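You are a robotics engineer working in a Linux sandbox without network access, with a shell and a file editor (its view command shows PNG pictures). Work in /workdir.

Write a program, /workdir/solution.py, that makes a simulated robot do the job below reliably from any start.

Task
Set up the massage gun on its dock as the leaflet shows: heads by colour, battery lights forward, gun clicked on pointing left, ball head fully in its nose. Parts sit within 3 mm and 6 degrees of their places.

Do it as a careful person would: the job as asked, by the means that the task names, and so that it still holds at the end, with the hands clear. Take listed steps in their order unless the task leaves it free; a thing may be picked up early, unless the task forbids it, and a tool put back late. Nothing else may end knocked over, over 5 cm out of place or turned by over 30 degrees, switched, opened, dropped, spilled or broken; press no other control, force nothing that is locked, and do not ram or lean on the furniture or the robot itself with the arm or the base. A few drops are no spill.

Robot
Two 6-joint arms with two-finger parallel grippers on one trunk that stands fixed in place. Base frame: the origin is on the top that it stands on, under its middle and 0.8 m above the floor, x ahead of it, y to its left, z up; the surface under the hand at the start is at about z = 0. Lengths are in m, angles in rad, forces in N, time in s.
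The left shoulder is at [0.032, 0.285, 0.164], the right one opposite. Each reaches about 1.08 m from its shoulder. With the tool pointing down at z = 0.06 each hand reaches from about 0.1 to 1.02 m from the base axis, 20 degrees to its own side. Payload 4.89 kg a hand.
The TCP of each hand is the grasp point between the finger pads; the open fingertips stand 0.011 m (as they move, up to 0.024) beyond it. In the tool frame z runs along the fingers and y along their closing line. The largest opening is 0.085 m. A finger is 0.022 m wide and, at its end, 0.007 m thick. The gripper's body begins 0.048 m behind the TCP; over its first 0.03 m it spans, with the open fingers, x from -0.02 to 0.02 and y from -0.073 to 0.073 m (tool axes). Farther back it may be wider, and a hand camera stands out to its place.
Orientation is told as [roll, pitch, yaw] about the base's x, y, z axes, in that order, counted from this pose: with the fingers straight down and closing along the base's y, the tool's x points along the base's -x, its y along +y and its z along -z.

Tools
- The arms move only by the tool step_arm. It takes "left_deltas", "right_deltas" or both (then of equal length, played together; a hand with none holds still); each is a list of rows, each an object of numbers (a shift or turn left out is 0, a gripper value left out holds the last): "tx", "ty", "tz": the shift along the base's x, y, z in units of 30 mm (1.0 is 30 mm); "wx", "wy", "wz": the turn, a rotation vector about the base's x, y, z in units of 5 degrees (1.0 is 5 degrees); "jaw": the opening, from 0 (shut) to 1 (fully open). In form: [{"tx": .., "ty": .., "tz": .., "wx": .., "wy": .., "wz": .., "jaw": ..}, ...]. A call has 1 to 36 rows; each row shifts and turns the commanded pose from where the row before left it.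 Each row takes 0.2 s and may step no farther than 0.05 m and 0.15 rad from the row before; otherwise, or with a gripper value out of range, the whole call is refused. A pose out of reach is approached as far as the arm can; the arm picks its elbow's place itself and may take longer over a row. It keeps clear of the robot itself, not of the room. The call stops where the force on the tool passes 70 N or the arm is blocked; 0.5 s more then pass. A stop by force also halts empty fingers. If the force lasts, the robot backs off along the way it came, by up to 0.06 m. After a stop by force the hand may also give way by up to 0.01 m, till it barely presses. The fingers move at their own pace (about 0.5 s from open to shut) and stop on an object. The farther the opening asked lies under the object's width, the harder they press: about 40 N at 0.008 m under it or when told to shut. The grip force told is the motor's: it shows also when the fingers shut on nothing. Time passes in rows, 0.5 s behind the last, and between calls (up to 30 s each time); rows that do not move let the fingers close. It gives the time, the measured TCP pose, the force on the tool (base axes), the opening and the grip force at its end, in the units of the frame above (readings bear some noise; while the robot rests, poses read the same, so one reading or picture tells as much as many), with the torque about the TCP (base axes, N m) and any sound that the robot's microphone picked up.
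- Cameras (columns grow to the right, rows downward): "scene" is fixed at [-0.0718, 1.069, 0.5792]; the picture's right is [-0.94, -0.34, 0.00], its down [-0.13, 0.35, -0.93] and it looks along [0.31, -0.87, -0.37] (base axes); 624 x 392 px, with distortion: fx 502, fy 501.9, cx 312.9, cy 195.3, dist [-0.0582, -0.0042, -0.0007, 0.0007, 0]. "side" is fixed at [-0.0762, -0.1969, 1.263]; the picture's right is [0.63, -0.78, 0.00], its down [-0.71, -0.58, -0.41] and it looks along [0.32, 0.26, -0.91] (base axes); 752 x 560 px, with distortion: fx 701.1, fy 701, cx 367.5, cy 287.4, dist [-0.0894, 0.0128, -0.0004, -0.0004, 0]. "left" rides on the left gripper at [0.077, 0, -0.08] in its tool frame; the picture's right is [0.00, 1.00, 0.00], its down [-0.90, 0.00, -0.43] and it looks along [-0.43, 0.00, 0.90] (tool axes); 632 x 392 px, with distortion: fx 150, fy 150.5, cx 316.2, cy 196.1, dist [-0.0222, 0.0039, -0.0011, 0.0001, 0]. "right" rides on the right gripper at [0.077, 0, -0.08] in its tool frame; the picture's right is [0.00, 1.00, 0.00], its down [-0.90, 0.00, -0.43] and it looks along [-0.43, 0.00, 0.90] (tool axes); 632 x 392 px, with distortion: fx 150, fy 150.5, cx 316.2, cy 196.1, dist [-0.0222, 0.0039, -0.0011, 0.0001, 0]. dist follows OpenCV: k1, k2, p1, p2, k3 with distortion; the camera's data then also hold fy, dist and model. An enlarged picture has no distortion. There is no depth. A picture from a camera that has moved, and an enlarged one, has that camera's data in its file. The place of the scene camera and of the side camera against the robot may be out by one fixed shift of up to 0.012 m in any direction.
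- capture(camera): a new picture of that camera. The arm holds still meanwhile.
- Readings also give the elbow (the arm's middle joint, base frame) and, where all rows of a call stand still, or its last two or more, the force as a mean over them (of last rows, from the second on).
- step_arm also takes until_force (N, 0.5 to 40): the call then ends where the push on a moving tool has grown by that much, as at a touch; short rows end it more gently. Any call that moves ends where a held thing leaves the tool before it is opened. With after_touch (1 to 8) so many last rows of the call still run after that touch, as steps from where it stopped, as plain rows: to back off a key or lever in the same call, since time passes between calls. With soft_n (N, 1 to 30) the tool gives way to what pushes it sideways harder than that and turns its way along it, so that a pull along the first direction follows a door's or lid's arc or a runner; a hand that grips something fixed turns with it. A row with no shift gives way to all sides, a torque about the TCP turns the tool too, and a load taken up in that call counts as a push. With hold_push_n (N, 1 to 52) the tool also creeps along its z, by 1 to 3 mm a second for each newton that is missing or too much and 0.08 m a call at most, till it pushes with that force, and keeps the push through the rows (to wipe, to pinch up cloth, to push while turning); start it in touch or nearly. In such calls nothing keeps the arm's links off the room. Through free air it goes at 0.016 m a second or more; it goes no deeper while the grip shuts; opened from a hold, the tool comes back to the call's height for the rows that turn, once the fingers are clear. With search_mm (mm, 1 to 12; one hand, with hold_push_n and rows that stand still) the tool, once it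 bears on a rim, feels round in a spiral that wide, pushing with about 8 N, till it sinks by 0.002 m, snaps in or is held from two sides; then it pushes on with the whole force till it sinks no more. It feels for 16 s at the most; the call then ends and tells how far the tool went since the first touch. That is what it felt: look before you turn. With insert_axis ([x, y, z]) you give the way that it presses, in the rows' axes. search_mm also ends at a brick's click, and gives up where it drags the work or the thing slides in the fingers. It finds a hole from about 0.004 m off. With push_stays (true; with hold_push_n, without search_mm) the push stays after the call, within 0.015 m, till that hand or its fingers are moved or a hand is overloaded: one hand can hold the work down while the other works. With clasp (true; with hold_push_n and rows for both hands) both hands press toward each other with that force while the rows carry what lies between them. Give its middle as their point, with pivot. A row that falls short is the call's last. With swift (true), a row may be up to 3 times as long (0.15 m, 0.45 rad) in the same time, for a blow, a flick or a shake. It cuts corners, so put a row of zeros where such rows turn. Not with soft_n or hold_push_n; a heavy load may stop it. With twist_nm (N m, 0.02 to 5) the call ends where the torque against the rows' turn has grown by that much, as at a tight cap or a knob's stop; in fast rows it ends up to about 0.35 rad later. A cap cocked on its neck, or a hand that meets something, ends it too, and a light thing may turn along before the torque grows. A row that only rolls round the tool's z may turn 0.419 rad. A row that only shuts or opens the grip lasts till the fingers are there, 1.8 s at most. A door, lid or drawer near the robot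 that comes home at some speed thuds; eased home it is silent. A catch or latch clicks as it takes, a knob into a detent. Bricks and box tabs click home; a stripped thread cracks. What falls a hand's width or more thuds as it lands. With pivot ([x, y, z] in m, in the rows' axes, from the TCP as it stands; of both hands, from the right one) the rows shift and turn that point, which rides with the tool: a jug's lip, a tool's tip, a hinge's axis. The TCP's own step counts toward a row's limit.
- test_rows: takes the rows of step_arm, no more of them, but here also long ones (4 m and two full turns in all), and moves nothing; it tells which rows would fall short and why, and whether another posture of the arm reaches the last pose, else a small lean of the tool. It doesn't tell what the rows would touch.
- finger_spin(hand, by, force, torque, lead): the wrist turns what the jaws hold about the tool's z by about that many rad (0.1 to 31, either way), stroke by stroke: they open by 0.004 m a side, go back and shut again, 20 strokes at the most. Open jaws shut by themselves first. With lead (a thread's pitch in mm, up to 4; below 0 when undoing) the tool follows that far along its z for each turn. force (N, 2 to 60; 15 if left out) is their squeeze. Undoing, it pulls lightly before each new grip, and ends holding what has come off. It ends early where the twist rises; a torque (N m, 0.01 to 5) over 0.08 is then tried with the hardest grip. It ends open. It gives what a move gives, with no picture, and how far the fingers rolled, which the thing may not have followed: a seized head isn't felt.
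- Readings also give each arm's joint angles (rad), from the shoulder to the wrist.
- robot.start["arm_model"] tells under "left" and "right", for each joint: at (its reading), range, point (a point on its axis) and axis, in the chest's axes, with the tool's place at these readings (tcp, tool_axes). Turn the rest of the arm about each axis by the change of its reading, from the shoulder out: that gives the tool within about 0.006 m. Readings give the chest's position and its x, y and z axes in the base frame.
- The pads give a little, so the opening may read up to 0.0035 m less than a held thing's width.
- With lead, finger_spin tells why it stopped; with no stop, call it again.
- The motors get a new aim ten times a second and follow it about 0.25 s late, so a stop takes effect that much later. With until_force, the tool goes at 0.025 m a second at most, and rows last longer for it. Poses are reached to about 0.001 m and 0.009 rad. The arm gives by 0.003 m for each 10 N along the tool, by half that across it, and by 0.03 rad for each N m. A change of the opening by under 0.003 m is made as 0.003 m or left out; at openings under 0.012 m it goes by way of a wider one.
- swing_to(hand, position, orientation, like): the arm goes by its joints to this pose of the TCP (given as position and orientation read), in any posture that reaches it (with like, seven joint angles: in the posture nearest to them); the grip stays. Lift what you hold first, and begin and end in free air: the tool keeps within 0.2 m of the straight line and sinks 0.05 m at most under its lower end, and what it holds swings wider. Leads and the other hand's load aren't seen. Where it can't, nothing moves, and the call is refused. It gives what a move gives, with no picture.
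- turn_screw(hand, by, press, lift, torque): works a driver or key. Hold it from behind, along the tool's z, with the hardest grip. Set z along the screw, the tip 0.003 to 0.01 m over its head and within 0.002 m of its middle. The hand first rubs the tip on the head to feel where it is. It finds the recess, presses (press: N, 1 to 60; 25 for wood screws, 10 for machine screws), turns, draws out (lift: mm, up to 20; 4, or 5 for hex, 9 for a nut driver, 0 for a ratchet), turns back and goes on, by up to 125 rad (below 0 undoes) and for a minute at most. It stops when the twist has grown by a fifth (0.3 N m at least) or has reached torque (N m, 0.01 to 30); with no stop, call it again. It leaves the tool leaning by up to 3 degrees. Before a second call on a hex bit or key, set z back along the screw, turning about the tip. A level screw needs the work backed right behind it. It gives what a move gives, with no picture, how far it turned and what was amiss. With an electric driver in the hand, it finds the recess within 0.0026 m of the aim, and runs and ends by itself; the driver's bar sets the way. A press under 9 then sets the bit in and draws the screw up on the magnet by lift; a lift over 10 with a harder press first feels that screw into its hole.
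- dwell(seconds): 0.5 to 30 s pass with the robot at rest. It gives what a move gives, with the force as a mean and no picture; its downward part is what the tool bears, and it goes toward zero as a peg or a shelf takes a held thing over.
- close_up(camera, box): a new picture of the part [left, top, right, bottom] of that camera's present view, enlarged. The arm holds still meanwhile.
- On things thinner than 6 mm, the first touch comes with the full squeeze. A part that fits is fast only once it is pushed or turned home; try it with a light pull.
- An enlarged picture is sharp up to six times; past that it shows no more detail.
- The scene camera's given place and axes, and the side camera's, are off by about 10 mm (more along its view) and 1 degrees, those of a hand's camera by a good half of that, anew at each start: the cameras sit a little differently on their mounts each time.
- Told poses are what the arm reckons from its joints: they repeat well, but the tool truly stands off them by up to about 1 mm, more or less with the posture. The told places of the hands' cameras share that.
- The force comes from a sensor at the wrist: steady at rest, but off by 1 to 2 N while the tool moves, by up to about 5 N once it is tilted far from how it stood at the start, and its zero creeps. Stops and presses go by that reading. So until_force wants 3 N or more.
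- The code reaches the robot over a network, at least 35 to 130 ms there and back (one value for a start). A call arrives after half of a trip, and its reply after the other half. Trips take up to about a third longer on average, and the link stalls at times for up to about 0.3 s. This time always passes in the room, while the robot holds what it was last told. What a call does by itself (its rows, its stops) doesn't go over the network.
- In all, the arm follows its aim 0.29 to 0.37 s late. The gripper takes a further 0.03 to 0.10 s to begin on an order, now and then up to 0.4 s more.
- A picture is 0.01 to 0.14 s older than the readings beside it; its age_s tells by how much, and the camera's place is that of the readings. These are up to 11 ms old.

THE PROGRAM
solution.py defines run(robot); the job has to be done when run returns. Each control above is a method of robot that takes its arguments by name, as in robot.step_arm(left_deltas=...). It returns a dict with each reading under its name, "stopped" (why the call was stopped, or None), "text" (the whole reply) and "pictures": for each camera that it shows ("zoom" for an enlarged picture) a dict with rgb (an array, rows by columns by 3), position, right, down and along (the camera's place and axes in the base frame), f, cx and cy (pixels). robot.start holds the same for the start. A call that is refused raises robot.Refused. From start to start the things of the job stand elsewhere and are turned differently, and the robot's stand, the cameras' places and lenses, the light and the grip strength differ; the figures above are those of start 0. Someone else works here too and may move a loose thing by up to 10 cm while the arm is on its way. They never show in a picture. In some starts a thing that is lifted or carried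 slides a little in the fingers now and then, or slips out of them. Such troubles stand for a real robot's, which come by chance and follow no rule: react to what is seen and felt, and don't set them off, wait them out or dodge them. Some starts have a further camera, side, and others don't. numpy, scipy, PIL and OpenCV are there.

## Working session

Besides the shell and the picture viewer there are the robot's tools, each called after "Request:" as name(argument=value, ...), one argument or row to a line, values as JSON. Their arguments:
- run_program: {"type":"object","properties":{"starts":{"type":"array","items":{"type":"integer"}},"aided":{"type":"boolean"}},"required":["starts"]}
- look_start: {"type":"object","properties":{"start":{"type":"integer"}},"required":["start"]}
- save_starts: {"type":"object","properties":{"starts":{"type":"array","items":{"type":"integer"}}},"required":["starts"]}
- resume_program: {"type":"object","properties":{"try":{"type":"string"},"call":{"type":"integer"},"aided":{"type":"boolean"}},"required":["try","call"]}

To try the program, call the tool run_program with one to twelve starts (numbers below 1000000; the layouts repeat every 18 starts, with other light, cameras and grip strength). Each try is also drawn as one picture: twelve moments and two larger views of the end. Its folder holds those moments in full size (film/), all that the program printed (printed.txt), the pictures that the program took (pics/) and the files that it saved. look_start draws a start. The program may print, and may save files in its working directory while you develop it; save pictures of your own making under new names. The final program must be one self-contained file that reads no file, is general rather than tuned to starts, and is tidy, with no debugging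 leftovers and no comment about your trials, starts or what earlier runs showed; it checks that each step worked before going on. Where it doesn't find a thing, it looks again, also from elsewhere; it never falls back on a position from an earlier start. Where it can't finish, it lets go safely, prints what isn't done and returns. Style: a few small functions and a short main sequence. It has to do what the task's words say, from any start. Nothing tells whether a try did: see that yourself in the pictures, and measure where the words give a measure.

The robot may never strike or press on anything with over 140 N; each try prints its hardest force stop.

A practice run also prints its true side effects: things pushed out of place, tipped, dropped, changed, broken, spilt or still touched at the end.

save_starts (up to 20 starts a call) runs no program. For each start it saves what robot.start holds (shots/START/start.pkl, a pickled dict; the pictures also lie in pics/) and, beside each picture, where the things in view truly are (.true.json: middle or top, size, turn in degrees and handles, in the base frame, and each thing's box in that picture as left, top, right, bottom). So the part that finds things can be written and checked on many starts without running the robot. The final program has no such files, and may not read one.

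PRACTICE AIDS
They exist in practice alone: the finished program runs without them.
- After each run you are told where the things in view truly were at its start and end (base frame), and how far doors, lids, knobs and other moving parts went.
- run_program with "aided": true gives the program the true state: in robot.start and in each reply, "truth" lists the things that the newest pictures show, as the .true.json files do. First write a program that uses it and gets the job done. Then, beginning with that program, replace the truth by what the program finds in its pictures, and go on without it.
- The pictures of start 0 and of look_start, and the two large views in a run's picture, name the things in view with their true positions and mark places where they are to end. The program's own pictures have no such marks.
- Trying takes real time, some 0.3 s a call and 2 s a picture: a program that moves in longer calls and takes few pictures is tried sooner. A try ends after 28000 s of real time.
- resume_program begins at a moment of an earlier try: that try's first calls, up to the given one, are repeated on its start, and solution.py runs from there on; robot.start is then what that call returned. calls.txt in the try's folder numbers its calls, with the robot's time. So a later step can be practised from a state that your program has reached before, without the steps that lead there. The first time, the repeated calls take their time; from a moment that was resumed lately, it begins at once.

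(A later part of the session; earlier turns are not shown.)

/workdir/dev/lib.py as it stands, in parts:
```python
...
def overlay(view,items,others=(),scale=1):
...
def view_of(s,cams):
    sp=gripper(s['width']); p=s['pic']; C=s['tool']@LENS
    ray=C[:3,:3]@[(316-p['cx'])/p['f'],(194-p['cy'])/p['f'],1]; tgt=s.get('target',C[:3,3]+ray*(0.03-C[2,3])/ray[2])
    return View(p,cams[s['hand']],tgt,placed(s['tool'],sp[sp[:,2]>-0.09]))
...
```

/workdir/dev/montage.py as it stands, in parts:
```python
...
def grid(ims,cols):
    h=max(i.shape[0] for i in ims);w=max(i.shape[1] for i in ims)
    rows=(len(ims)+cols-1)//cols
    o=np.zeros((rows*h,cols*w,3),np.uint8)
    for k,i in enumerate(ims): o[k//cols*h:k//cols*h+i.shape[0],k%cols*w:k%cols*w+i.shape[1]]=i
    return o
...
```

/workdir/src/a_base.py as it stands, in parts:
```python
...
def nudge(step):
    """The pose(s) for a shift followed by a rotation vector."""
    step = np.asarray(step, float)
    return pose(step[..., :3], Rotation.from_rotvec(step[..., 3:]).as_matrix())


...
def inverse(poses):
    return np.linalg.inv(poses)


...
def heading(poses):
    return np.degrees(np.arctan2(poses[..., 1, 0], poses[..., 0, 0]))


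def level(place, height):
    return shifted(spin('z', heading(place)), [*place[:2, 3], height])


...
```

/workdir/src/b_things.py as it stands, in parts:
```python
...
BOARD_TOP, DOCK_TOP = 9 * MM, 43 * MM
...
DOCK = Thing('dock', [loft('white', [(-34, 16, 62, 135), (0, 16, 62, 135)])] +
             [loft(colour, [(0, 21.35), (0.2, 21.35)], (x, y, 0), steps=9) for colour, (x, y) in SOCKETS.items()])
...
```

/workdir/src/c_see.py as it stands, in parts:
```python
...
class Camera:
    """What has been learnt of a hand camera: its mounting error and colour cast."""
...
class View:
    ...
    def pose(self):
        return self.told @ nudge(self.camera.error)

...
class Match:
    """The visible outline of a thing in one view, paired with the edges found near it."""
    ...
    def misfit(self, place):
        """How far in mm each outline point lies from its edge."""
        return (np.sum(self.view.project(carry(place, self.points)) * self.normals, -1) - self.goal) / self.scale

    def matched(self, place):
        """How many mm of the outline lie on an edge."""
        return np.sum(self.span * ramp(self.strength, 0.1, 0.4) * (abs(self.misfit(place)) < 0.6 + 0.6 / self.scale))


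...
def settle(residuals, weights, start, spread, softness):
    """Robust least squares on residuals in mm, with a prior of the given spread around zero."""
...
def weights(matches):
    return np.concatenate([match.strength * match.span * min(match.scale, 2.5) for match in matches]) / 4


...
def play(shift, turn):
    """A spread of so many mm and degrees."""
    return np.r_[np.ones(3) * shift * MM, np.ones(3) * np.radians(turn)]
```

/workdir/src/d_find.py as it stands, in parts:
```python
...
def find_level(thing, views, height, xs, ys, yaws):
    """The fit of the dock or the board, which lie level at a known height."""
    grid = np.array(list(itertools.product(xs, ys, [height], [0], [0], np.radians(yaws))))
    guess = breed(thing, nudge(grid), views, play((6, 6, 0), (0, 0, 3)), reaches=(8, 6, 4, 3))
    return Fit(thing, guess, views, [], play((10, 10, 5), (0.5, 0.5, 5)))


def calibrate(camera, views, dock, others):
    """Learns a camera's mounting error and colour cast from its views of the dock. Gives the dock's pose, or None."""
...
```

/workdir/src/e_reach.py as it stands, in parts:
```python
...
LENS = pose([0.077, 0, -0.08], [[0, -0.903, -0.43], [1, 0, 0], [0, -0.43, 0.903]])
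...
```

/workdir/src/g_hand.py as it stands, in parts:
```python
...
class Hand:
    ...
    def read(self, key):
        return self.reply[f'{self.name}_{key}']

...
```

Request:
run_program(
  starts=[306,307,308,309,310,311,312,313,314,315],
)

```text
start 306: the program ran to its end; ended at 156 s after 64 calls; force stops 0; side effects: none; picture: runs/023_start306/film.png
truly, at the start (base frame, m): flat massage head middle [0.395, 0.022, 0.037], turned -90.0 degrees; bullet massage head middle [0.395, 0.188, 0.047], turned -90.0 degrees; fork massage head middle [0.395, -0.088, 0.047], turned -90.0 degrees; wedge massage head middle [0.395, 0.132, 0.046], turned -90.0 degrees; cushion massage head middle [0.395, -0.033, 0.041], turned -90.0 degrees; spiked massage head middle [0.395, 0.077, 0.041], turned -90.0 degrees; battery pack middle [0.34, 0.255, 0.059], turned 38.0 degrees; ball massage head middle [0.25, 0.281, 0.029], turned -90.0 degrees; massage gun middle [0.278, -0.182, 0.053], turned 0.0 degrees; mat spray trigger middle [0.41, -0.319, 0.18], turned to -0.0 degrees (shut 0.0, open 20.0); foam roller middle [0.58, -0.36, 0.165], turned 0.0 degrees; mat spray middle [0.44, -0.315, 0.112], turned 8.0 degrees; massage gun leaflet middle [0.568, 0.05, 0.133], turned -90.0 degrees; sponge middle [0.325, -0.325, 0.016]; massage gun work board middle [0.32, 0.05, 0.016], turned -90.0 degrees; yoga block middle [0.572, 0.488, 0.038], turned 84.0 degrees
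truly, at the end (base frame, m): flat massage head middle [0.395, 0.022, 0.037], turned -90.0 degrees; bullet massage head middle [0.395, 0.188, 0.047], turned -90.0 degrees; fork massage head middle [0.395, -0.088, 0.047], turned -90.0 degrees; wedge massage head middle [0.395, 0.132, 0.046], turned -90.0 degrees; cushion massage head middle [0.395, -0.033, 0.041], turned -90.0 degrees; spiked massage head middle [0.395, 0.077, 0.041], turned -90.0 degrees; battery pack middle [0.34, 0.255, 0.059], turned 38.0 degrees; ball massage head middle [0.25, 0.281, 0.029], turned -90.0 degrees; massage gun middle [0.278, -0.182, 0.053], turned 0.0 degrees; massage gun leaflet middle [0.568, 0.05, 0.133], turned -90.0 degrees; massage gun work board middle [0.32, 0.05, 0.016], turned -90.0 degrees; charging dock middle [0.265, 0.05, 0.026], turned -90.0 degrees; massage ball middle [0.532, -0.572, 0.038], turned 0.0 degrees; foam roller middle [0.58, -0.36, 0.165], turned 0.0 degrees; mat spray trigger middle [0.41, -0.319, 0.18], turned to -0.0 degrees (shut 0.0, open 20.0); massage ball middle [0.532, -0.508, 0.038], turned 0.0 degrees
truly, parts that move: mat spray trigger turns from 0 (shut) to 20 (open) degrees: -0 at the start, -0 to -0 on the way, -0 at the end; add key slides from 0 (shut) to 2 (open) mm: -0 at the start, -0 to -0 on the way, -0 at the end; start key slides from 0 (shut) to 2 (open) mm: -0 at the start, -0 to -0 on the way, -0 at the end; middle bench drawer slides from 0 (shut) to 360 (open) mm: 0 at the start, 0 to 0 on the way, 0 at the end
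Stopped: the left camera could not be calibrated
Not done: fork head, bullet head, flat head, spiked head, cushion head, wedge head, battery, gun, ball head

start 307: the program ran to its end; ended at 573 s after 257 calls; force stops 0; side effects: none; picture: runs/023_start307/film.png
truly, at the start (base frame, m): flat massage head middle [0.395, 0.022, 0.037], turned -90.0 degrees; bullet massage head middle [0.432, 0.209, 0.043], turned -46.0 degrees; fork massage head middle [0.427, -0.118, 0.043], turned 75.0 degrees; wedge massage head middle [0.43, 0.134, 0.042], turned 117.0 degrees; cushion massage head middle [0.395, -0.033, 0.041], turned -90.0 degrees; spiked massage head middle [0.395, 0.077, 0.041], turned -90.0 degrees; battery pack middle [0.362, 0.258, 0.059], turned 59.0 degrees; ball massage head middle [0.25, 0.281, 0.029], turned -90.0 degrees; massage gun middle [0.278, -0.182, 0.053], turned 0.0 degrees; foam roller middle [0.58, -0.36, 0.165], turned 0.0 degrees; massage gun leaflet middle [0.568, 0.05, 0.133], turned -90.0 degrees; mat spray trigger middle [0.41, -0.319, 0.18], turned to -0.0 degrees (shut 0.0, open 20.0); mat spray middle [0.44, -0.315, 0.112], turned 8.0 degrees; massage gun work board middle [0.32, 0.05, 0.016], turned -90.0 degrees; massage ball middle [0.532, -0.508, 0.038], turned 0.0 degrees; massage ball middle [0.587, -0.54, 0.038], turned 0.0 degrees
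truly, at the end (base frame, m): flat massage head middle [0.294, 0.062, 0.049], turned -92.0 degrees; bullet massage head middle [0.294, 0.005, 0.059], turned -20.0 degrees; fork massage head middle [0.294, -0.052, 0.059], turned 90.0 degrees; wedge massage head middle [0.236, 0.062, 0.058], turned 90.0 degrees; cushion massage head middle [0.236, 0.005, 0.053], turned -73.0 degrees; spiked massage head middle [0.236, -0.052, 0.053], turned -90.0 degrees; battery pack middle [0.265, 0.138, 0.065], turned -90.0 degrees; ball massage head middle [0.265, 0.229, 0.16], turned 99.0 degrees; massage gun middle [0.265, 0.15, 0.141], turned -90.0 degrees; massage ball middle [0.532, -0.572, 0.038], turned 0.0 degrees; foam roller middle [0.58, -0.36, 0.165], turned 0.0 degrees; mat spray trigger middle [0.41, -0.319, 0.18], turned to -0.0 degrees (shut 0.0, open 20.0); massage ball middle [0.532, -0.508, 0.038], turned 0.0 degrees; massage ball middle [0.587, -0.54, 0.038], turned 0.0 degrees; ball bowl middle [0.55, -0.54, 0.028], turned 0.0 degrees; yoga block middle [0.572, 0.488, 0.038], turned 84.0 degrees
truly, parts that move: mat spray trigger turns from 0 (shut) to 20 (open) degrees: -0 at the start, -0 to -0 on the way, -0 at the end; add key slides from 0 (shut) to 2 (open) mm: -0 at the start, -0 to -0 on the way, -0 at the end; start key slides from 0 (shut) to 2 (open) mm: -0 at the start, -0 to -0 on the way, -0 at the end; middle bench drawer slides from 0 (shut) to 360 (open) mm: 0 at the start, 0 to 0 on the way, 0 at the end; clear key slides from 0 (shut) to 2 (open) mm: -0 at the start, -0 to -0 on the way, -0 at the end
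The massage gun is set up.

start 308: the simulator could not run this start; take another

start 309: the program ran to its end; ended at 570 s after 278 calls; force stops 0; side effects: none; picture: runs/023_start309/film.png
truly, at the start (base frame, m): flat massage head middle [0.395, -0.128, 0.037], turned -90.0 degrees; bullet massage head middle [0.323, 0.067, 0.043], turned 108.0 degrees; fork massage head middle [0.395, -0.238, 0.047], turned -90.0 degrees; wedge massage head middle [0.437, 0.011, 0.042], turned 87.0 degrees; cushion massage head middle [0.395, -0.183, 0.041], turned -90.0 degrees; spiked massage head middle [0.44, -0.078, 0.037], turned -96.0 degrees; battery pack middle [0.395, 0.149, 0.059], turned -166.0 degrees; ball massage head middle [0.25, 0.131, 0.029], turned -90.0 degrees; massage gun middle [0.278, -0.332, 0.053], turned 0.0 degrees; mat spray trigger middle [0.41, -0.469, 0.18], turned to -0.0 degrees (shut 0.0, open 20.0); mat spray middle [0.44, -0.465, 0.112], turned 8.0 degrees; foam roller middle [0.58, -0.51, 0.165], turned 0.0 degrees; sponge middle [0.325, -0.475, 0.016]; add key middle [0.231, -0.455, 0.059], slid to -0.0 (shut 0.0, open 0.002); start key middle [0.231, -0.495, 0.059], slid to -0.0 (shut 0.0, open 0.002); clear key middle [0.231, -0.535, 0.059], slid to -0.0 (shut 0.0, open 0.002)
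truly, at the end (base frame, m): flat massage head middle [0.294, -0.088, 0.049], turned -105.0 degrees; bullet massage head middle [0.294, -0.145, 0.059], turned 100.0 degrees; fork massage head middle [0.294, -0.202, 0.059], turned -90.0 degrees; wedge massage head middle [0.236, -0.088, 0.058], turned 90.0 degrees; cushion massage head middle [0.237, -0.145, 0.053], turned -55.0 degrees; spiked massage head middle [0.237, -0.202, 0.053], turned -90.0 degrees; battery pack middle [0.265, -0.012, 0.065], turned -91.0 degrees; ball massage head middle [0.266, 0.078, 0.16], turned 86.0 degrees; massage gun middle [0.265, 0.0, 0.141], turned -90.0 degrees; mat spray trigger middle [0.41, -0.469, 0.18], turned to -0.0 degrees (shut 0.0, open 20.0); foam roller middle [0.58, -0.51, 0.165], turned 0.0 degrees; mat spray middle [0.44, -0.465, 0.112], turned 8.0 degrees; massage ball middle [0.532, -0.658, 0.038], turned 0.0 degrees; massage ball middle [0.532, -0.722, 0.038], turned 0.0 degrees; massage ball middle [0.587, -0.69, 0.038], turned 0.0 degrees; stretch strap middle [0.381, -0.649, 0.019], its own corners [[0.218, -0.615, 0.002], [0.411, -0.67, 0.001], [0.411, -0.67, 0.041], [0.218, -0.575, 0.002]], 21% lying open
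truly, parts that move: mat spray trigger turns from 0 (shut) to 20 (open) degrees: -0 at the start, -0 to -0 on the way, -0 at the end; add key slides from 0 (shut) to 2 (open) mm: -0 at the start, -0 to -0 on the way, -0 at the end; start key slides from 0 (shut) to 2 (open) mm: -0 at the start, -0 to -0 on the way, -0 at the end; clear key slides from 0 (shut) to 2 (open) mm: -0 at the start, -0 to -0 on the way, -0 at the end
gun: the right hand was stopped: stopped in row 5 (right hand): the held thing left the tool; the commanded pose is now the measured one
The massage gun is set up.

start 310: the program ran to its end; ended at 578 s after 253 calls; force stops 0; side effects: none; picture: runs/023_start310/film.png
truly, at the start (base frame, m): flat massage head middle [0.395, -0.028, 0.037], turned -90.0 degrees; bullet massage head middle [0.395, 0.138, 0.047], turned -90.0 degrees; fork massage head middle [0.395, -0.138, 0.047], turned -90.0 degrees; wedge massage head middle [0.395, 0.082, 0.046], turned -90.0 degrees; cushion massage head middle [0.395, -0.083, 0.041], turned -90.0 degrees; spiked massage head middle [0.395, 0.027, 0.041], turned -90.0 degrees; battery pack middle [0.448, 0.267, 0.059], turned -1.0 degrees; ball massage head middle [0.25, 0.231, 0.029], turned -90.0 degrees; massage gun middle [0.278, -0.232, 0.053], turned 0.0 degrees; mat spray trigger middle [0.41, -0.369, 0.18], turned to -0.0 degrees (shut 0.0, open 20.0); foam roller middle [0.58, -0.41, 0.165], turned 0.0 degrees; mat spray middle [0.44, -0.365, 0.112], turned 8.0 degrees; massage gun leaflet middle [0.568, 0.0, 0.133], turned -90.0 degrees; sponge middle [0.325, -0.375, 0.016]; add key middle [0.231, -0.355, 0.059], slid to -0.0 (shut 0.0, open 0.002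); start key middle [0.231, -0.395, 0.059], slid to -0.0 (shut 0.0, open 0.002)
truly, at the end (base frame, m): flat massage head middle [0.294, 0.012, 0.049], turned -93.0 degrees; bullet massage head middle [0.294, -0.045, 0.059], turned -97.0 degrees; fork massage head middle [0.294, -0.102, 0.059], turned -90.0 degrees; wedge massage head middle [0.236, 0.012, 0.058], turned -90.0 degrees; cushion massage head middle [0.236, -0.046, 0.053], turned -79.0 degrees; spiked massage head middle [0.236, -0.102, 0.053], turned -89.0 degrees; battery pack middle [0.265, 0.088, 0.065], turned -90.0 degrees; ball massage head middle [0.265, 0.179, 0.159], turned 123.0 degrees; massage gun middle [0.265, 0.1, 0.141], turned -90.0 degrees; foam roller middle [0.58, -0.41, 0.165], turned 0.0 degrees; mat spray trigger middle [0.41, -0.369, 0.18], turned to -0.0 degrees (shut 0.0, open 20.0); massage ball middle [0.532, -0.622, 0.038], turned 0.0 degrees; massage ball middle [0.532, -0.558, 0.038], turned 0.0 degrees; massage ball middle [0.587, -0.59, 0.038], turned 0.0 degrees; ball bowl middle [0.55, -0.59, 0.028], turned 0.0 degrees; stretch strap middle [0.381, -0.549, 0.019], its own corners [[0.218, -0.515, 0.002], [0.411, -0.57, 0.001], [0.411, -0.57, 0.041], [0.218, -0.475, 0.002]], 21% lying open
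truly, parts that move: mat spray trigger turns from 0 (shut) to 20 (open) degrees: -0 at the start, -0 to -0 on the way, -0 at the end; add key slides from 0 (shut) to 2 (open) mm: -0 at the start, -0 to -0 on the way, -0 at the end; start key slides from 0 (shut) to 2 (open) mm: -0 at the start, -0 to -0 on the way, -0 at the end; clear key slides from 0 (shut) to 2 (open) mm: -0 at the start, -0 to -0 on the way, -0 at the end
The massage gun is set up.

start 311: the program ran to its end; ended at 759 s after 332 calls; force stops 0; side effects: none; picture: runs/023_start311/film.png
truly, at the start (base frame, m): flat massage head middle [0.395, -0.128, 0.037], turned -90.0 degrees; bullet massage head middle [0.334, 0.089, 0.021], turned -117.0 degrees; fork massage head middle [0.395, -0.238, 0.047], turned -90.0 degrees; wedge massage head middle [0.431, 0.025, 0.042], turned -103.0 degrees; cushion massage head middle [0.395, -0.183, 0.041], turned -90.0 degrees; spiked massage head middle [0.395, -0.073, 0.041], turned -90.0 degrees; battery pack middle [0.331, 0.128, 0.059], turned 151.0 degrees; ball massage head middle [0.25, 0.131, 0.029], turned -90.0 degrees; massage gun middle [0.328, -0.36, 0.032], turned 13.0 degrees; mat spray trigger middle [0.41, -0.469, 0.18], turned to -0.0 degrees (shut 0.0, open 20.0); foam roller middle [0.58, -0.51, 0.165], turned 0.0 degrees; mat spray middle [0.44, -0.465, 0.112], turned 8.0 degrees; massage gun leaflet middle [0.567, -0.104, 0.133], turned -90.0 degrees; massage ball middle [0.532, -0.658, 0.038], turned 0.0 degrees; stretch strap middle [0.381, -0.649, 0.019], its own corners [[0.218, -0.615, 0.002], [0.411, -0.67, 0.001], [0.411, -0.67, 0.041], [0.218, -0.575, 0.002]], 21% lying open; massage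 ball middle [0.587, -0.69, 0.038], turned 0.0 degrees
truly, at the end (base frame, m): flat massage head middle [0.294, -0.088, 0.049], turned -117.0 degrees; bullet massage head middle [0.294, -0.145, 0.059], turned 42.0 degrees; fork massage head middle [0.294, -0.203, 0.059], turned -90.0 degrees; wedge massage head middle [0.236, -0.088, 0.058], turned -90.0 degrees; cushion massage head middle [0.236, -0.145, 0.053], turned -61.0 degrees; spiked massage head middle [0.236, -0.202, 0.053], turned -90.0 degrees; battery pack middle [0.265, -0.012, 0.065], turned -90.0 degrees; ball massage head middle [0.265, 0.079, 0.159], turned 62.0 degrees; massage gun middle [0.265, 0.0, 0.141], turned -90.0 degrees; mat spray trigger middle [0.41, -0.469, 0.18], turned to -0.0 degrees (shut 0.0, open 20.0); foam roller middle [0.58, -0.51, 0.165], turned 0.0 degrees; mat spray middle [0.44, -0.465, 0.112], turned 8.0 degrees; massage ball middle [0.532, -0.658, 0.038], turned 0.0 degrees; massage ball middle [0.532, -0.722, 0.038], turned 0.0 degrees; massage ball middle [0.587, -0.69, 0.038], turned 0.0 degrees; stretch strap middle [0.381, -0.649, 0.019], its own corners [[0.218, -0.615, 0.002], [0.411, -0.67, 0.001], [0.411, -0.67, 0.041], [0.218, -0.575, 0.002]], 21% lying open
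truly, parts that move: mat spray trigger turns from 0 (shut) to 20 (open) degrees: -0 at the start, -0 to -0 on the way, -0 at the end; add key slides from 0 (shut) to 2 (open) mm: -0 at the start, -0 to -0 on the way, -0 at the end; start key slides from 0 (shut) to 2 (open) mm: -0 at the start, -0 to -0 on the way, -0 at the end; clear key slides from 0 (shut) to 2 (open) mm: -0 at the start, -0 to -0 on the way, -0 at the end
The massage gun is set up.

start 312: the program ran to its end; ended at 533 s after 261 calls; force stops 0; side effects: none; picture: runs/023_start312/film.png
truly, at the start (base frame, m): flat massage head middle [0.395, -0.178, 0.037], turned -90.0 degrees; bullet massage head middle [0.35, 0.056, 0.021], turned 45.0 degrees; fork massage head middle [0.328, -0.317, 0.043], turned 154.0 degrees; wedge massage head middle [0.442, -0.019, 0.042], turned 6.0 degrees; cushion massage head middle [0.361, -0.253, 0.037], turned -160.0 degrees; spiked massage head middle [0.395, -0.123, 0.041], turned -90.0 degrees; battery pack middle [0.452, 0.116, 0.059], turned -33.0 degrees; ball massage head middle [0.25, 0.081, 0.029], turned -90.0 degrees; massage gun middle [0.278, -0.382, 0.053], turned 0.0 degrees; mat spray trigger middle [0.41, -0.519, 0.18], turned to -0.0 degrees (shut 0.0, open 20.0); foam roller middle [0.58, -0.56, 0.165], turned 0.0 degrees; mat spray middle [0.44, -0.515, 0.112], turned 8.0 degrees; massage gun leaflet middle [0.568, -0.15, 0.133], turned -90.0 degrees; sponge middle [0.325, -0.525, 0.016]; massage gun work board middle [0.32, -0.15, 0.016], turned -90.0 degrees; add key middle [0.231, -0.505, 0.059], slid to -0.0 (shut 0.0, open 0.002)
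truly, at the end (base frame, m): flat massage head middle [0.294, -0.138, 0.049], turned -111.0 degrees; bullet massage head middle [0.294, -0.195, 0.059], turned 69.0 degrees; fork massage head middle [0.294, -0.252, 0.059], turned 90.0 degrees; wedge massage head middle [0.236, -0.138, 0.058], turned -90.0 degrees; cushion massage head middle [0.236, -0.195, 0.053], turned -124.0 degrees; spiked massage head middle [0.236, -0.252, 0.053], turned -90.0 degrees; battery pack middle [0.265, -0.062, 0.065], turned -91.0 degrees; ball massage head middle [0.265, 0.028, 0.159], turned 128.0 degrees; massage gun middle [0.265, -0.05, 0.141], turned -90.0 degrees; mat spray trigger middle [0.41, -0.519, 0.18], turned to -0.0 degrees (shut 0.0, open 20.0); foam roller middle [0.58, -0.56, 0.165], turned 0.0 degrees; mat spray middle [0.44, -0.515, 0.112], turned 8.0 degrees; massage ball middle [0.532, -0.708, 0.038], turned 0.0 degrees; stretch strap middle [0.381, -0.699, 0.019], its own corners [[0.218, -0.665, 0.002], [0.411, -0.72, 0.001], [0.411, -0.72, 0.041], [0.218, -0.625, 0.002]], 21% lying open; massage ball middle [0.532, -0.772, 0.038], turned 0.0 degrees; massage ball middle [0.587, -0.74, 0.038], turned 0.0 degrees
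truly, parts that move: mat spray trigger turns from 0 (shut) to 20 (open) degrees: -0 at the start, -0 to -0 on the way, -0 at the end; add key slides from 0 (shut) to 2 (open) mm: -0 at the start, -0 to -0 on the way, -0 at the end; start key slides from 0 (shut) to 2 (open) mm: -0 at the start, -0 to -0 on the way, -0 at the end; clear key slides from 0 (shut) to 2 (open) mm: -0 at the start, -0 to -0 on the way, -0 at the end
The massage gun is set up.

start 313: the program ran to its end; ended at 580 s after 254 calls; force stops 0; side effects: none; picture: runs/023_start313/film.png
truly, at the start (base frame, m): flat massage head middle [0.395, -0.078, 0.037], turned -90.0 degrees; bullet massage head middle [0.395, 0.088, 0.047], turned -90.0 degrees; fork massage head middle [0.395, -0.188, 0.047], turned -90.0 degrees; wedge massage head middle [0.395, 0.032, 0.046], turned -90.0 degrees; cushion massage head middle [0.395, -0.133, 0.041], turned -90.0 degrees; spiked massage head middle [0.395, -0.023, 0.041], turned -90.0 degrees; battery pack middle [0.303, 0.233, 0.059], turned -4.0 degrees; ball massage head middle [0.25, 0.181, 0.029], turned -90.0 degrees; massage gun middle [0.278, -0.282, 0.053], turned 0.0 degrees; mat spray trigger middle [0.41, -0.419, 0.18], turned to -0.0 degrees (shut 0.0, open 20.0); foam roller middle [0.58, -0.46, 0.165], turned 0.0 degrees; massage gun leaflet middle [0.568, -0.05, 0.133], turned -90.0 degrees; mat spray middle [0.44, -0.415, 0.112], turned 8.0 degrees; yoga block middle [0.572, 0.388, 0.038], turned 84.0 degrees; massage gun work board middle [0.32, -0.05, 0.016], turned -90.0 degrees; sponge middle [0.325, -0.425, 0.016]
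truly, at the end (base frame, m): flat massage head middle [0.295, -0.038, 0.049], turned -94.0 degrees; bullet massage head middle [0.294, -0.095, 0.059], turned -96.0 degrees; fork massage head middle [0.294, -0.152, 0.059], turned -90.0 degrees; wedge massage head middle [0.236, -0.038, 0.058], turned -90.0 degrees; cushion massage head middle [0.236, -0.095, 0.053], turned -64.0 degrees; spiked massage head middle [0.236, -0.152, 0.053], turned -90.0 degrees; battery pack middle [0.266, 0.038, 0.065], turned -90.0 degrees; ball massage head middle [0.266, 0.129, 0.16], turned 90.0 degrees; massage gun middle [0.266, 0.05, 0.141], turned -90.0 degrees; mat spray trigger middle [0.41, -0.419, 0.18], turned to -0.0 degrees (shut 0.0, open 20.0); foam roller middle [0.58, -0.46, 0.165], turned 0.0 degrees; massage ball middle [0.532, -0.608, 0.038], turned 0.0 degrees; massage ball middle [0.532, -0.672, 0.038], turned 0.0 degrees; mat spray middle [0.44, -0.415, 0.112], turned 8.0 degrees; massage ball middle [0.587, -0.64, 0.038], turned 0.0 degrees; ball bowl middle [0.55, -0.64, 0.028], turned 0.0 degrees
truly, parts that move: mat spray trigger turns from 0 (shut) to 20 (open) degrees: -0 at the start, -0 to -0 on the way, -0 at the end; add key slides from 0 (shut) to 2 (open) mm: -0 at the start, -0 to -0 on the way, -0 at the end; start key slides from 0 (shut) to 2 (open) mm: -0 at the start, -0 to -0 on the way, -0 at the end; clear key slides from 0 (shut) to 2 (open) mm: -0 at the start, -0 to -0 on the way, -0 at the end
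The massage gun is set up.

start 314: the program ran to its end; ended at 636 s after 269 calls; force stops 0; side effects: none; picture: runs/023_start314/film.png
truly, at the start (base frame, m): flat massage head middle [0.395, -0.078, 0.037], turned -90.0 degrees; bullet massage head middle [0.362, 0.098, 0.043], turned -4.0 degrees; fork massage head middle [0.395, -0.188, 0.047], turned -90.0 degrees; wedge massage head middle [0.395, 0.032, 0.046], turned -90.0 degrees; cushion massage head middle [0.395, -0.133, 0.041], turned -90.0 degrees; spiked massage head middle [0.395, -0.023, 0.041], turned -90.0 degrees; battery pack middle [0.308, 0.221, 0.059], turned 57.0 degrees; ball massage head middle [0.25, 0.181, 0.029], turned -90.0 degrees; massage gun middle [0.337, -0.304, 0.032], turned 133.0 degrees; mat spray trigger middle [0.41, -0.419, 0.18], turned to -0.0 degrees (shut 0.0, open 20.0); foam roller middle [0.58, -0.46, 0.165], turned 0.0 degrees; mat spray middle [0.44, -0.415, 0.112], turned 8.0 degrees; massage gun leaflet middle [0.568, -0.05, 0.133], turned -90.0 degrees; sponge middle [0.325, -0.425, 0.016]; add key middle [0.231, -0.405, 0.059], slid to -0.0 (shut 0.0, open 0.002); start key middle [0.231, -0.445, 0.059], slid to -0.0 (shut 0.0, open 0.002)
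truly, at the end (base frame, m): flat massage head middle [0.294, -0.038, 0.049], turned -92.0 degrees; bullet massage head middle [0.294, -0.095, 0.059], turned -13.0 degrees; fork massage head middle [0.294, -0.152, 0.059], turned -90.0 degrees; wedge massage head middle [0.236, -0.038, 0.058], turned -90.0 degrees; cushion massage head middle [0.236, -0.095, 0.053], turned -71.0 degrees; spiked massage head middle [0.236, -0.152, 0.053], turned -90.0 degrees; battery pack middle [0.265, 0.038, 0.065], turned -90.0 degrees; ball massage head middle [0.265, 0.129, 0.159], turned 132.0 degrees; massage gun middle [0.265, 0.05, 0.141], turned -90.0 degrees; mat spray trigger middle [0.41, -0.419, 0.18], turned to -0.0 degrees (shut 0.0, open 20.0); foam roller middle [0.58, -0.46, 0.165], turned 0.0 degrees; massage ball middle [0.532, -0.608, 0.038], turned 0.0 degrees; massage ball middle [0.532, -0.672, 0.038], turned 0.0 degrees; mat spray middle [0.44, -0.415, 0.112], turned 8.0 degrees; massage ball middle [0.587, -0.64, 0.038], turned 0.0 degrees; ball bowl middle [0.55, -0.64, 0.028], turned 0.0 degrees
truly, parts that move: mat spray trigger turns from 0 (shut) to 20 (open) degrees: -0 at the start, -0 to -0 on the way, -0 at the end; add key slides from 0 (shut) to 2 (open) mm: -0 at the start, -0 to -0 on the way, -0 at the end; start key slides from 0 (shut) to 2 (open) mm: -0 at the start, -0 to -0 on the way, -0 at the end; clear key slides from 0 (shut) to 2 (open) mm: -0 at the start, -0 to -0 on the way, -0 at the end
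battery: the right hand was stopped: stopped in row 4 (right hand): the held thing left the tool; the commanded pose is now the measured one
The massage gun is set up.

start 315: the program ran to its end; ended at 766 s after 346 calls; force stops 0; side effects: none; picture: runs/023_start315/film.png
truly, at the start (base frame, m): flat massage head middle [0.395, -0.078, 0.037], turned -90.0 degrees; bullet massage head middle [0.352, 0.121, 0.043], turned -159.0 degrees; fork massage head middle [0.366, -0.19, 0.046], turned -90.0 degrees; wedge massage head middle [0.362, 0.065, 0.042], turned -5.0 degrees; cushion massage head middle [0.424, -0.145, 0.041], turned 8.0 degrees; spiked massage head middle [0.395, -0.023, 0.041], turned -90.0 degrees; battery pack middle [0.343, 0.275, 0.053], turned -100.0 degrees; ball massage head middle [0.25, 0.181, 0.029], turned -90.0 degrees; massage gun middle [0.352, -0.307, 0.032], turned -128.0 degrees; foam roller middle [0.58, -0.46, 0.165], turned 0.0 degrees; mat spray trigger middle [0.41, -0.419, 0.18], turned to -0.0 degrees (shut 0.0, open 20.0); massage gun leaflet middle [0.568, -0.05, 0.133], turned -90.0 degrees; mat spray middle [0.44, -0.415, 0.112], turned 8.0 degrees; massage ball middle [0.532, -0.608, 0.038], turned 0.0 degrees; massage ball middle [0.587, -0.64, 0.038], turned 0.0 degrees; ball bowl middle [0.55, -0.64, 0.028], turned 0.0 degrees
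truly, at the end (base frame, m): flat massage head middle [0.294, -0.038, 0.049], turned -99.0 degrees; bullet massage head middle [0.294, -0.095, 0.059], turned -95.0 degrees; fork massage head middle [0.294, -0.152, 0.059], turned -90.0 degrees; wedge massage head middle [0.236, -0.038, 0.058], turned 90.0 degrees; cushion massage head middle [0.236, -0.095, 0.053], turned -49.0 degrees; spiked massage head middle [0.236, -0.152, 0.053], turned -89.0 degrees; battery pack middle [0.265, 0.038, 0.065], turned -90.0 degrees; ball massage head middle [0.265, 0.129, 0.16], turned 118.0 degrees; massage gun middle [0.265, 0.05, 0.141], turned -90.0 degrees; mat spray trigger middle [0.41, -0.419, 0.18], turned to -0.0 degrees (shut 0.0, open 20.0); foam roller middle [0.58, -0.46, 0.165], turned 0.0 degrees; massage ball middle [0.532, -0.608, 0.038], turned 0.0 degrees; massage ball middle [0.532, -0.672, 0.038], turned 0.0 degrees; mat spray middle [0.44, -0.415, 0.112], turned 8.0 degrees; massage ball middle [0.587, -0.64, 0.038], turned 0.0 degrees; ball bowl middle [0.55, -0.64, 0.028], turned 0.0 degrees
truly, parts that move: mat spray trigger turns from 0 (shut) to 20 (open) degrees: -0 at the start, -0 to -0 on the way, -0 at the end; add key slides from 0 (shut) to 2 (open) mm: -0 at the start, -0 to -0 on the way, -0 at the end; start key slides from 0 (shut) to 2 (open) mm: -0 at the start, -0 to -0 on the way, -0 at the end; clear key slides from 0 (shut) to 2 (open) mm: -0 at the start, -0 to -0 on the way, -0 at the end
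spiked head: something near the spiked head has moved
gun: the gun is not where it was
The massage gun is set up.
```

```bash
cd /workdir && ls runs/023_start306/pics | head -80 | tr '\n' ' '; cat dev/grid.py; head -c 700 runs/023_start306/pics/$(ls runs/023_start306/pics | grep json | sed -n 6p); python3 dev/grid.py view/a.png 3 0.8 $(ls runs/023_start306/pics/*zoom*.png | head -12)
```

```text
000_left.json 000_left.png 000_right.json 000_right.png 000_scene.json 000_scene.png 000_side.json 000_side.png 005_zoom.json 005_zoom.png 008_zoom.json 008_zoom.png 010_zoom.json 010_zoom.png 013_zoom.json 013_zoom.png 017_zoom.json 017_zoom.png 018_zoom.json 018_zoom.png 023_zoom.json 023_zoom.png 024_zoom.json 024_zoom.png 027_zoom.json 027_zoom.png 028_zoom.json 028_zoom.png 030_zoom.json 030_zoom.png 031_zoom.json 031_zoom.png 034_zoom.json 034_zoom.png 036_zoom.json 036_zoom.png 039_zoom.json 039_zoom.png 043_zoom.json 043_zoom.png 044_zoom.json 044_zoom.png 049_zoom.json 049_zoom.png 050_zoom.json 050_zoom.png 053_zoom.json 053_zoom.png 054_zoom.json 054_zoom.png 056_zoom.json 056_zoom.png 057_zoom.json 057_zoom.png 060_zoom.json 060_zoom.png 062_zoom.json 062_zoom.png 065_zoom.json 065_zoom.png 069_zoom.json 069_zoom.png 070_zoom.json 070_zoom.png 074_zoom.json 074_zoom.png 075_zoom.json 075_zoom.png 078_zoom.json 078_zoom.png 079_zoom.json 079_zoom.png 081_zoom.json 081_zoom.png 082_zoom.json 082_zoom.png import sys,cv2
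sys.path.insert(0,'/workdir/dev')
from montage import grid
out=sys.argv[1];cols=int(sys.argv[2]);sc=float(sys.argv[3])
ims=[]
for f in sys.argv[4:]:
    im=cv2.imread(f)
    if sc!=1: im=cv2.resize(im,None,fx=sc,fy=sc,interpolation=cv2.INTER_AREA if sc<1 else cv2.INTER_CUBIC)
    cv2.putText(im,f.split('/')[-1][:-4],(3,14),0,0.45,(0,255,255),1)
    ims.append(im)
cv2.imwrite(out,grid(ims,cols))
{"position": [0.3172, -0.1129, 0.3262], "right": [0.9989, -0.0123, 0.0451], "down": [-0.0087, -0.9968, -0.08], "along": [0.0459, 0.0795, -0.9958], "f": 368.3, "cx": 317.9, "cy": 373.9, "age_s": 0.037}
```

View /workdir/view/a.png

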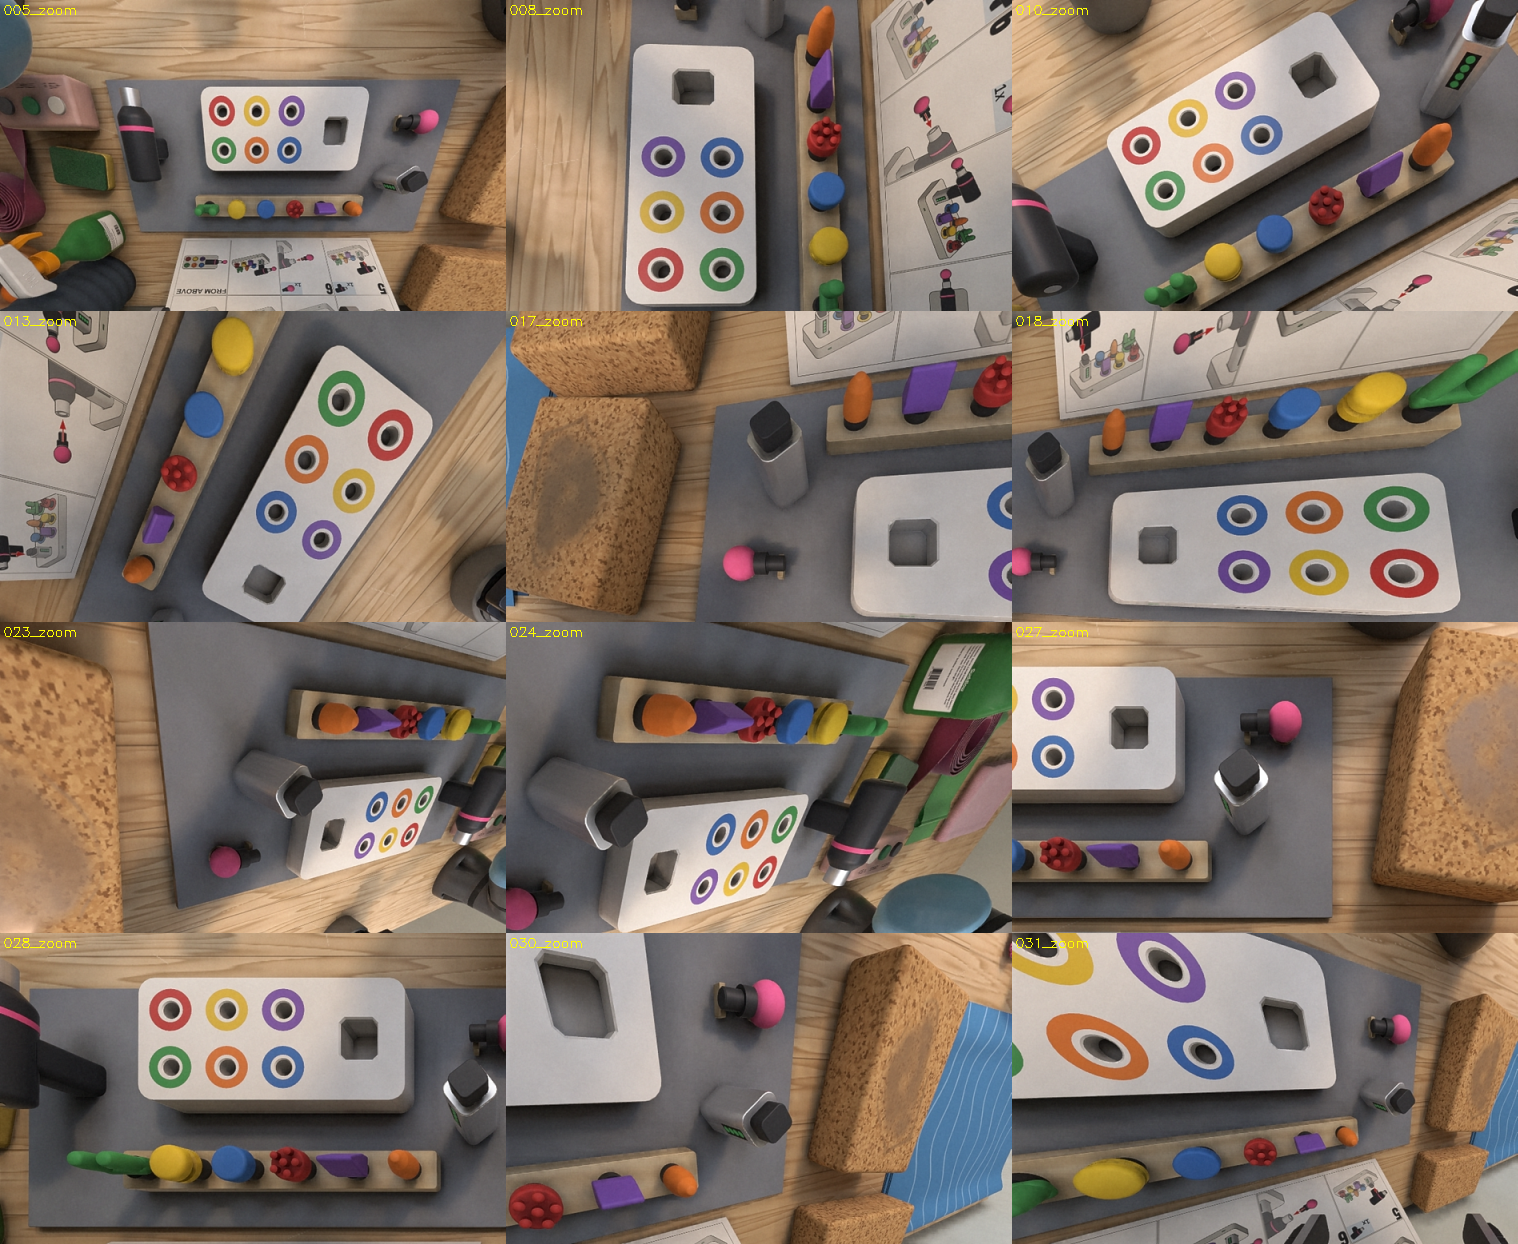

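```bash
cd /workdir && cat >> dev/lib.py <<'EOF'

def pic_view(run,no,cam,width=0.085):
    """a View from the pics/ of any try"""
    import json
    f=glob.glob('/workdir/runs/%s*/pics/%03d_zoom.png'%(run,no))[0]; p=json.load(open(f[:-3]+'json')); p['rgb']=cv2.imread(f)[...,::-1]
    C=pose(p['position'],Rotation.from_matrix(np.c_[p['right'],p['down'],p['along']]).as_matrix()); L=pose(LENS[:3,3],Rotation.from_matrix(LENS[:3,:3]).as_matrix())
    v=view_of(dict(pic=p,hand='h',tool=C@inverse(L),width=width),dict(h=cam)); v.no=no; return v
EOF
cat > /tmp/c1.py <<'EOF'
exec(open('/workdir/dev/lib.py').read())
run='023_start306'; cam=Camera()
v0=[pic_view(run,5,cam)]; around=np.arange(-0.18,0.18,0.012)
d=find_level(DOCK,v0,DOCK_TOP,0.3+around,1.5*around,range(-40,41,10)); print(d.share,d.place[:3,3],heading(d.place))
dock=level(d.place,DOCK_TOP)
for nos in ([8,10,13,18,24,28,31],[34,36,39,44,50,54,57]):
    cam.error=np.zeros(6); cam.gains=np.ones(3,np.float32)
    V=[pic_view(run,n,cam) for n in nos]; around=np.arange(-0.024,0.025,0.008)
    for v in V:
        f=find_level(DOCK,[v],dock[2,3],dock[0,3]+around,dock[1,3]+around,[heading(dock)]); print(v.no,'share %.2f matched %d'%(f.share,f.matched),f.place[:3,3],'%.1f'%heading(f.place))
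    print(calibrate(cam,V,dock,[]),cam.error,cam.gains)
EOF
python3 /tmp/c1.py
```

```text
0.9999999999993997 [0.2758 0.0486 0.0448] -0.06484483542503754
8 share 0.99 matched 1534 [0.2645 0.041  0.042 ] -0.1
10 share 0.97 matched 1493 [0.2721 0.0457 0.0393] -0.0
13 share 1.00 matched 1635 [0.2634 0.0591 0.0467] -0.1
18 share 1.00 matched 1839 [0.259  0.0497 0.0446] 0.4
24 share 0.95 matched 1233 [0.251  0.0554 0.0448] -0.9
28 share 0.99 matched 1582 [0.2736 0.0498 0.0402] -0.0
31 share 1.00 matched 1183 [0.2707 0.0476 0.0451] -1.0
None [0. 0. 0. 0. 0. 0.] [1.0312 1.077  1.1106]
34 share 1.00 matched 1488 [0.2648 0.0409 0.042 ] -0.1
36 share 0.98 matched 1499 [0.2722 0.0457 0.0396] -0.0
39 share 1.00 matched 1633 [0.2632 0.059  0.0466] -0.1
44 share 0.99 matched 1829 [0.2591 0.0495 0.0443] 0.4
50 share 0.95 matched 1221 [0.2512 0.0556 0.0451] -0.9
54 share 1.00 matched 1589 [0.2734 0.0501 0.0403] -0.0
57 share 1.00 matched 1199 [0.2707 0.0475 0.0453] -1.0
None [0. 0. 0. 0. 0. 0.] [0.9878 1.0347 1.0684]
```

```bash
cd /workdir && cat > /tmp/c2.py <<'EOF'
exec(open('/workdir/dev/lib.py').read())
run='023_start306'; camera=Camera()
dock=level(pose([0.2758,0.0486,0.0448]),DOCK_TOP)
views=[pic_view(run,n,camera) for n in [8,10,13,18,24,28,31]]; around=np.arange(-0.024,0.025,0.008)
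places={v:find_level(DOCK,[v],dock[2,3],dock[0,3]+around,dock[1,3]+around,[heading(dock)]).place for v in views}
def misfits(state):
    camera.error = state[:6]
    return np.concatenate([match.misfit(dock @ nudge(state[6:])) for match in matches])
state, spread = np.r_[camera.error, np.zeros(6)], np.r_[play(10, 1), play((30, 30, 0.05), (0.01, 0.01, 10))]
for reach, softness in ((2, 20), (2, 2), (1, 0.8), (1, 0.5)):
    matches = [Match(DOCK.solids, place, view, [], reach) for view, place in places.items()]
    state = settle(misfits, weights(matches), state, spread, softness)
    camera.error, found = state[:6], dock @ nudge(state[6:])
    print(state[:3]*1000,np.degrees(state[3:6]),found[:3,3],[round(m.matched(found)/m.span.sum(),2) for m in matches],[round(float(np.median(abs(m.misfit(found)))),2) for m in matches])
    places = dict.fromkeys(places, found)
cv2.imwrite('/workdir/view/a.png',grid([overlay(v,[(DOCK.solids,found)]) for v in views[:6]],2))
EOF
python3 /tmp/c2.py; grep -h calibrate runs/02[012]*/log.txt | cut -d' ' -f3-12 | head -50; for r in runs/023_start30[679]; do cat $r/pics/000_left.json; echo; done
```

```text
[0.9123 0.0297 4.5777] [1.8073 0.0507 0.1837] [0.2656 0.0512 0.0426] [np.float64(0.82), np.float64(0.89), np.float64(0.98), np.float64(0.64), np.float64(0.2), np.float64(0.27), np.float64(0.58)] [0.74, 0.39, 0.5, 0.95, 2.82, 1.46, 0.98]
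[ 2.0251 -0.9715  3.9659] [ 1.5817 -0.0967  0.0017] [0.2662 0.0508 0.0429] [np.float64(0.94), np.float64(0.89), np.float64(0.84), np.float64(0.84), np.float64(0.16), np.float64(0.43), np.float64(0.89)] [0.6, 0.41, 0.51, 0.57, 3.34, 1.16, 0.42]
[ 1.6758 -1.105   4.1217] [ 1.5892 -0.0472  0.0523] [0.2663 0.0507 0.043 ] [np.float64(1.0), np.float64(0.82), np.float64(0.81), np.float64(0.9), np.float64(0.23), np.float64(0.21), np.float64(0.99)] [0.44, 0.59, 0.57, 0.44, 1.98, 1.6, 0.14]
[ 1.3242 -1.0747  4.32  ] [1.6221 0.0095 0.0798] [0.2664 0.0506 0.043 ] [np.float64(0.99), np.float64(0.78), np.float64(0.8), np.float64(0.93), np.float64(0.22), np.float64(0.15), np.float64(1.0)] [0.35, 0.76, 0.59, 0.39, 1.96, 1.78, 0.06]
calibrate [-3.6, 6.1, -0.4] [-0.23, -0.13, -0.07] err [0.6, -0.7,
calibrate [-3.6, -1.9, -16.0] [0.66, -0.07, -0.02] err [0.2, -1.0,
calibrate [8.5, 2.5, 5.3] [0.4, -0.72, -0.24] err [1.0, -1.6,
calibrate [-2.1, 1.9, -6.3] [0.32, 0.1, -0.03] err [-0.1, -1.3,
calibrate [4.2, 2.2, 2.5] [-0.03, 1.02, 0.04] err [-0.6, 1.1,
calibrate [-3.8, 2.1, -6.3] [0.22, -0.21, 0.17] err [0.4, -0.1,
calibrate [-1.5, -1.1, 7.4] [0.51, 0.3, 0.47] err [-0.0, -0.2,
calibrate [-2.4, -2.4, -3.4] [0.68, 0.44, 0.32] err [0.3, 1.2,
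calibrate [0.5, -2.8, -13.2] [-0.06, 0.44, -0.53] err [-0.2, 0.4,
calibrate [1.3, -3.1, -1.7] [-0.07, -0.41, -0.41] err [1.0, 0.2,
calibrate [-0.0, 5.1, -0.1] [0.45, -0.23, -0.05] err [-0.8, 0.2,
calibrate [-0.3, 3.9, -1.9] [-0.0, -0.18, 0.74] err [0.9, 1.3,
calibrate [-0.3, -1.1, 12.1] [0.16, 0.17, -0.16] err [0.4, -0.6,
calibrate [2.6, 2.6, -5.8] [0.27, -0.36, 0.47] err [-0.2, -0.3,
calibrate [1.2, 0.7, 9.7] [-0.1, -0.16, -0.87] err [0.0, -0.6,
calibrate [0.0, -0.1, 10.6] [-0.43, 0.2, 0.76] err [0.5, -0.9,
calibrate [-0.2, 5.3, 3.8] [0.37, -0.16, 0.41] err [-0.2, -1.0,
calibrate [3.9, 2.2, 7.4] [0.11, -0.12, -0.27] err [-0.5, -1.2,
calibrate [-4.6, 0.4, -10.2] [-0.56, -0.02, 0.14] err [1.0, -0.9,
calibrate [2.6, -5.2, 10.3] [-0.04, -0.47, -0.3] err [1.1, -1.1,
calibrate [3.0, -0.1, 4.8] [0.0, 0.51, -0.17] err [0.7, 0.4,
calibrate [0.0, 4.2, -4.1] [-0.54, -0.24, -0.11] err [1.1, -0.7,
calibrate [-2.8, -0.1, 2.3] [0.19, 0.79, -0.02] err [0.2, 0.5,
calibrate [2.3, 3.7, 0.1] [0.09, -0.49, 0.01] err [0.3, -0.2,
calibrate [-3.5, 8.2, 2.8] [-0.11, -0.43, 0.06] err [-0.2, -1.1,
calibrate [0.6, -0.0, -12.5] [-0.34, -0.83, 0.38] err [-1.0, -0.8,
calibrate [3.2, -0.4, 5.3] [0.36, -0.18, -0.22] err [0.2, 0.5,
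calibrate [-3.8, 1.1, 6.2] [0.22, 0.01, -0.16] err [-0.2, 0.3,
calibrate [-0.5, -4.0, -9.8] [-0.5, -0.52, 0.31] err [0.0, 0.9,
calibrate [1.4, -0.9, -0.8] [0.21, 0.29, 0.34] err [-0.2, -0.0,
calibrate [4.6, -4.8, -2.7] [-0.45, -0.08, 0.45] err [-0.2, 1.3,
calibrate [1.8, -1.5, 1.6] [0.78, 0.38, -0.49] err [-0.5, 0.8,
calibrate [6.4, -0.6, 8.5] [-0.18, 0.08, -0.09] err [0.3, 0.1,
calibrate [-2.6, 0.2, 2.4] [0.24, 0.79, -0.08] err [0.2, 0.5,
calibrate [-0.7, 1.4, -8.9] [-0.06, -0.83, 0.68] err [1.2, 1.4,
calibrate [-0.0, 6.7, -6.2] [0.39, 0.07, 0.19] err [0.4, -0.3,
calibrate [-0.5, 1.1, -4.1] [-0.02, 0.18, 0.01] err [-0.4, 0.3,
calibrate [9.6, 7.6, -2.6] [-0.15, -0.13, 0.39] err [-0.4, 0.5,
calibrate [-3.2, 1.1, -1.3] [-0.3, -0.19, -0.1] err [0.9, 1.5,
calibrate [-1.7, -4.3, 3.8] [-0.07, -0.28, 0.13] err [0.3, 1.4,
calibrate [-4.4, 2.2, -11.5] [-0.34, -0.48, -0.15] err [1.0, -0.1,
calibrate [0.8, 6.4, -10.9] [0.27, 0.04, -0.11] err [-0.8, -0.3,
calibrate [3.6, 2.4, 3.9] [-0.18, 0.54, 0.32] err [-1.2, 0.7,
{"position": [0.448, 0.1978, 0.3972], "right": [0.0022, 1.0, 0.0053], "down": [0.9022, -0.0043, 0.4313], "along": [0.4313, 0.0038, -0.9022], "f": 150.0, "cx": 316.2, "cy": 196.1, "fy": 150.5, "dist": [-0.0222, 0.0039, -0.0011, 0.0001, 0], "model": "radial", "age_s": 0.026}
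{"position": [0.4496, 0.194, 0.3724], "right": [0.0015, 1.0, -0.0018], "down": [0.9027, -0.0006, 0.4302], "along": [0.4302, -0.0022, -0.9027], "f": 150.0, "cx": 316.2, "cy": 196.1, "fy": 150.5, "dist": [-0.0222, 0.0039, -0.0011, 0.0001, 0], "model": "radial", "age_s": 0.107}
{"position": [0.4796, 0.0683, 0.4375], "right": [-0.0023, 1.0, 0.0006], "down": [0.9021, 0.0018, 0.4313], "along": [0.4313, 0.0015, -0.9021], "f": 150.0, "cx": 316.2, "cy": 196.1, "fy": 150.5, "dist": [-0.0222, 0.0039, -0.0011, 0.0001, 0], "model": "radial", "age_s": 0.038}
```

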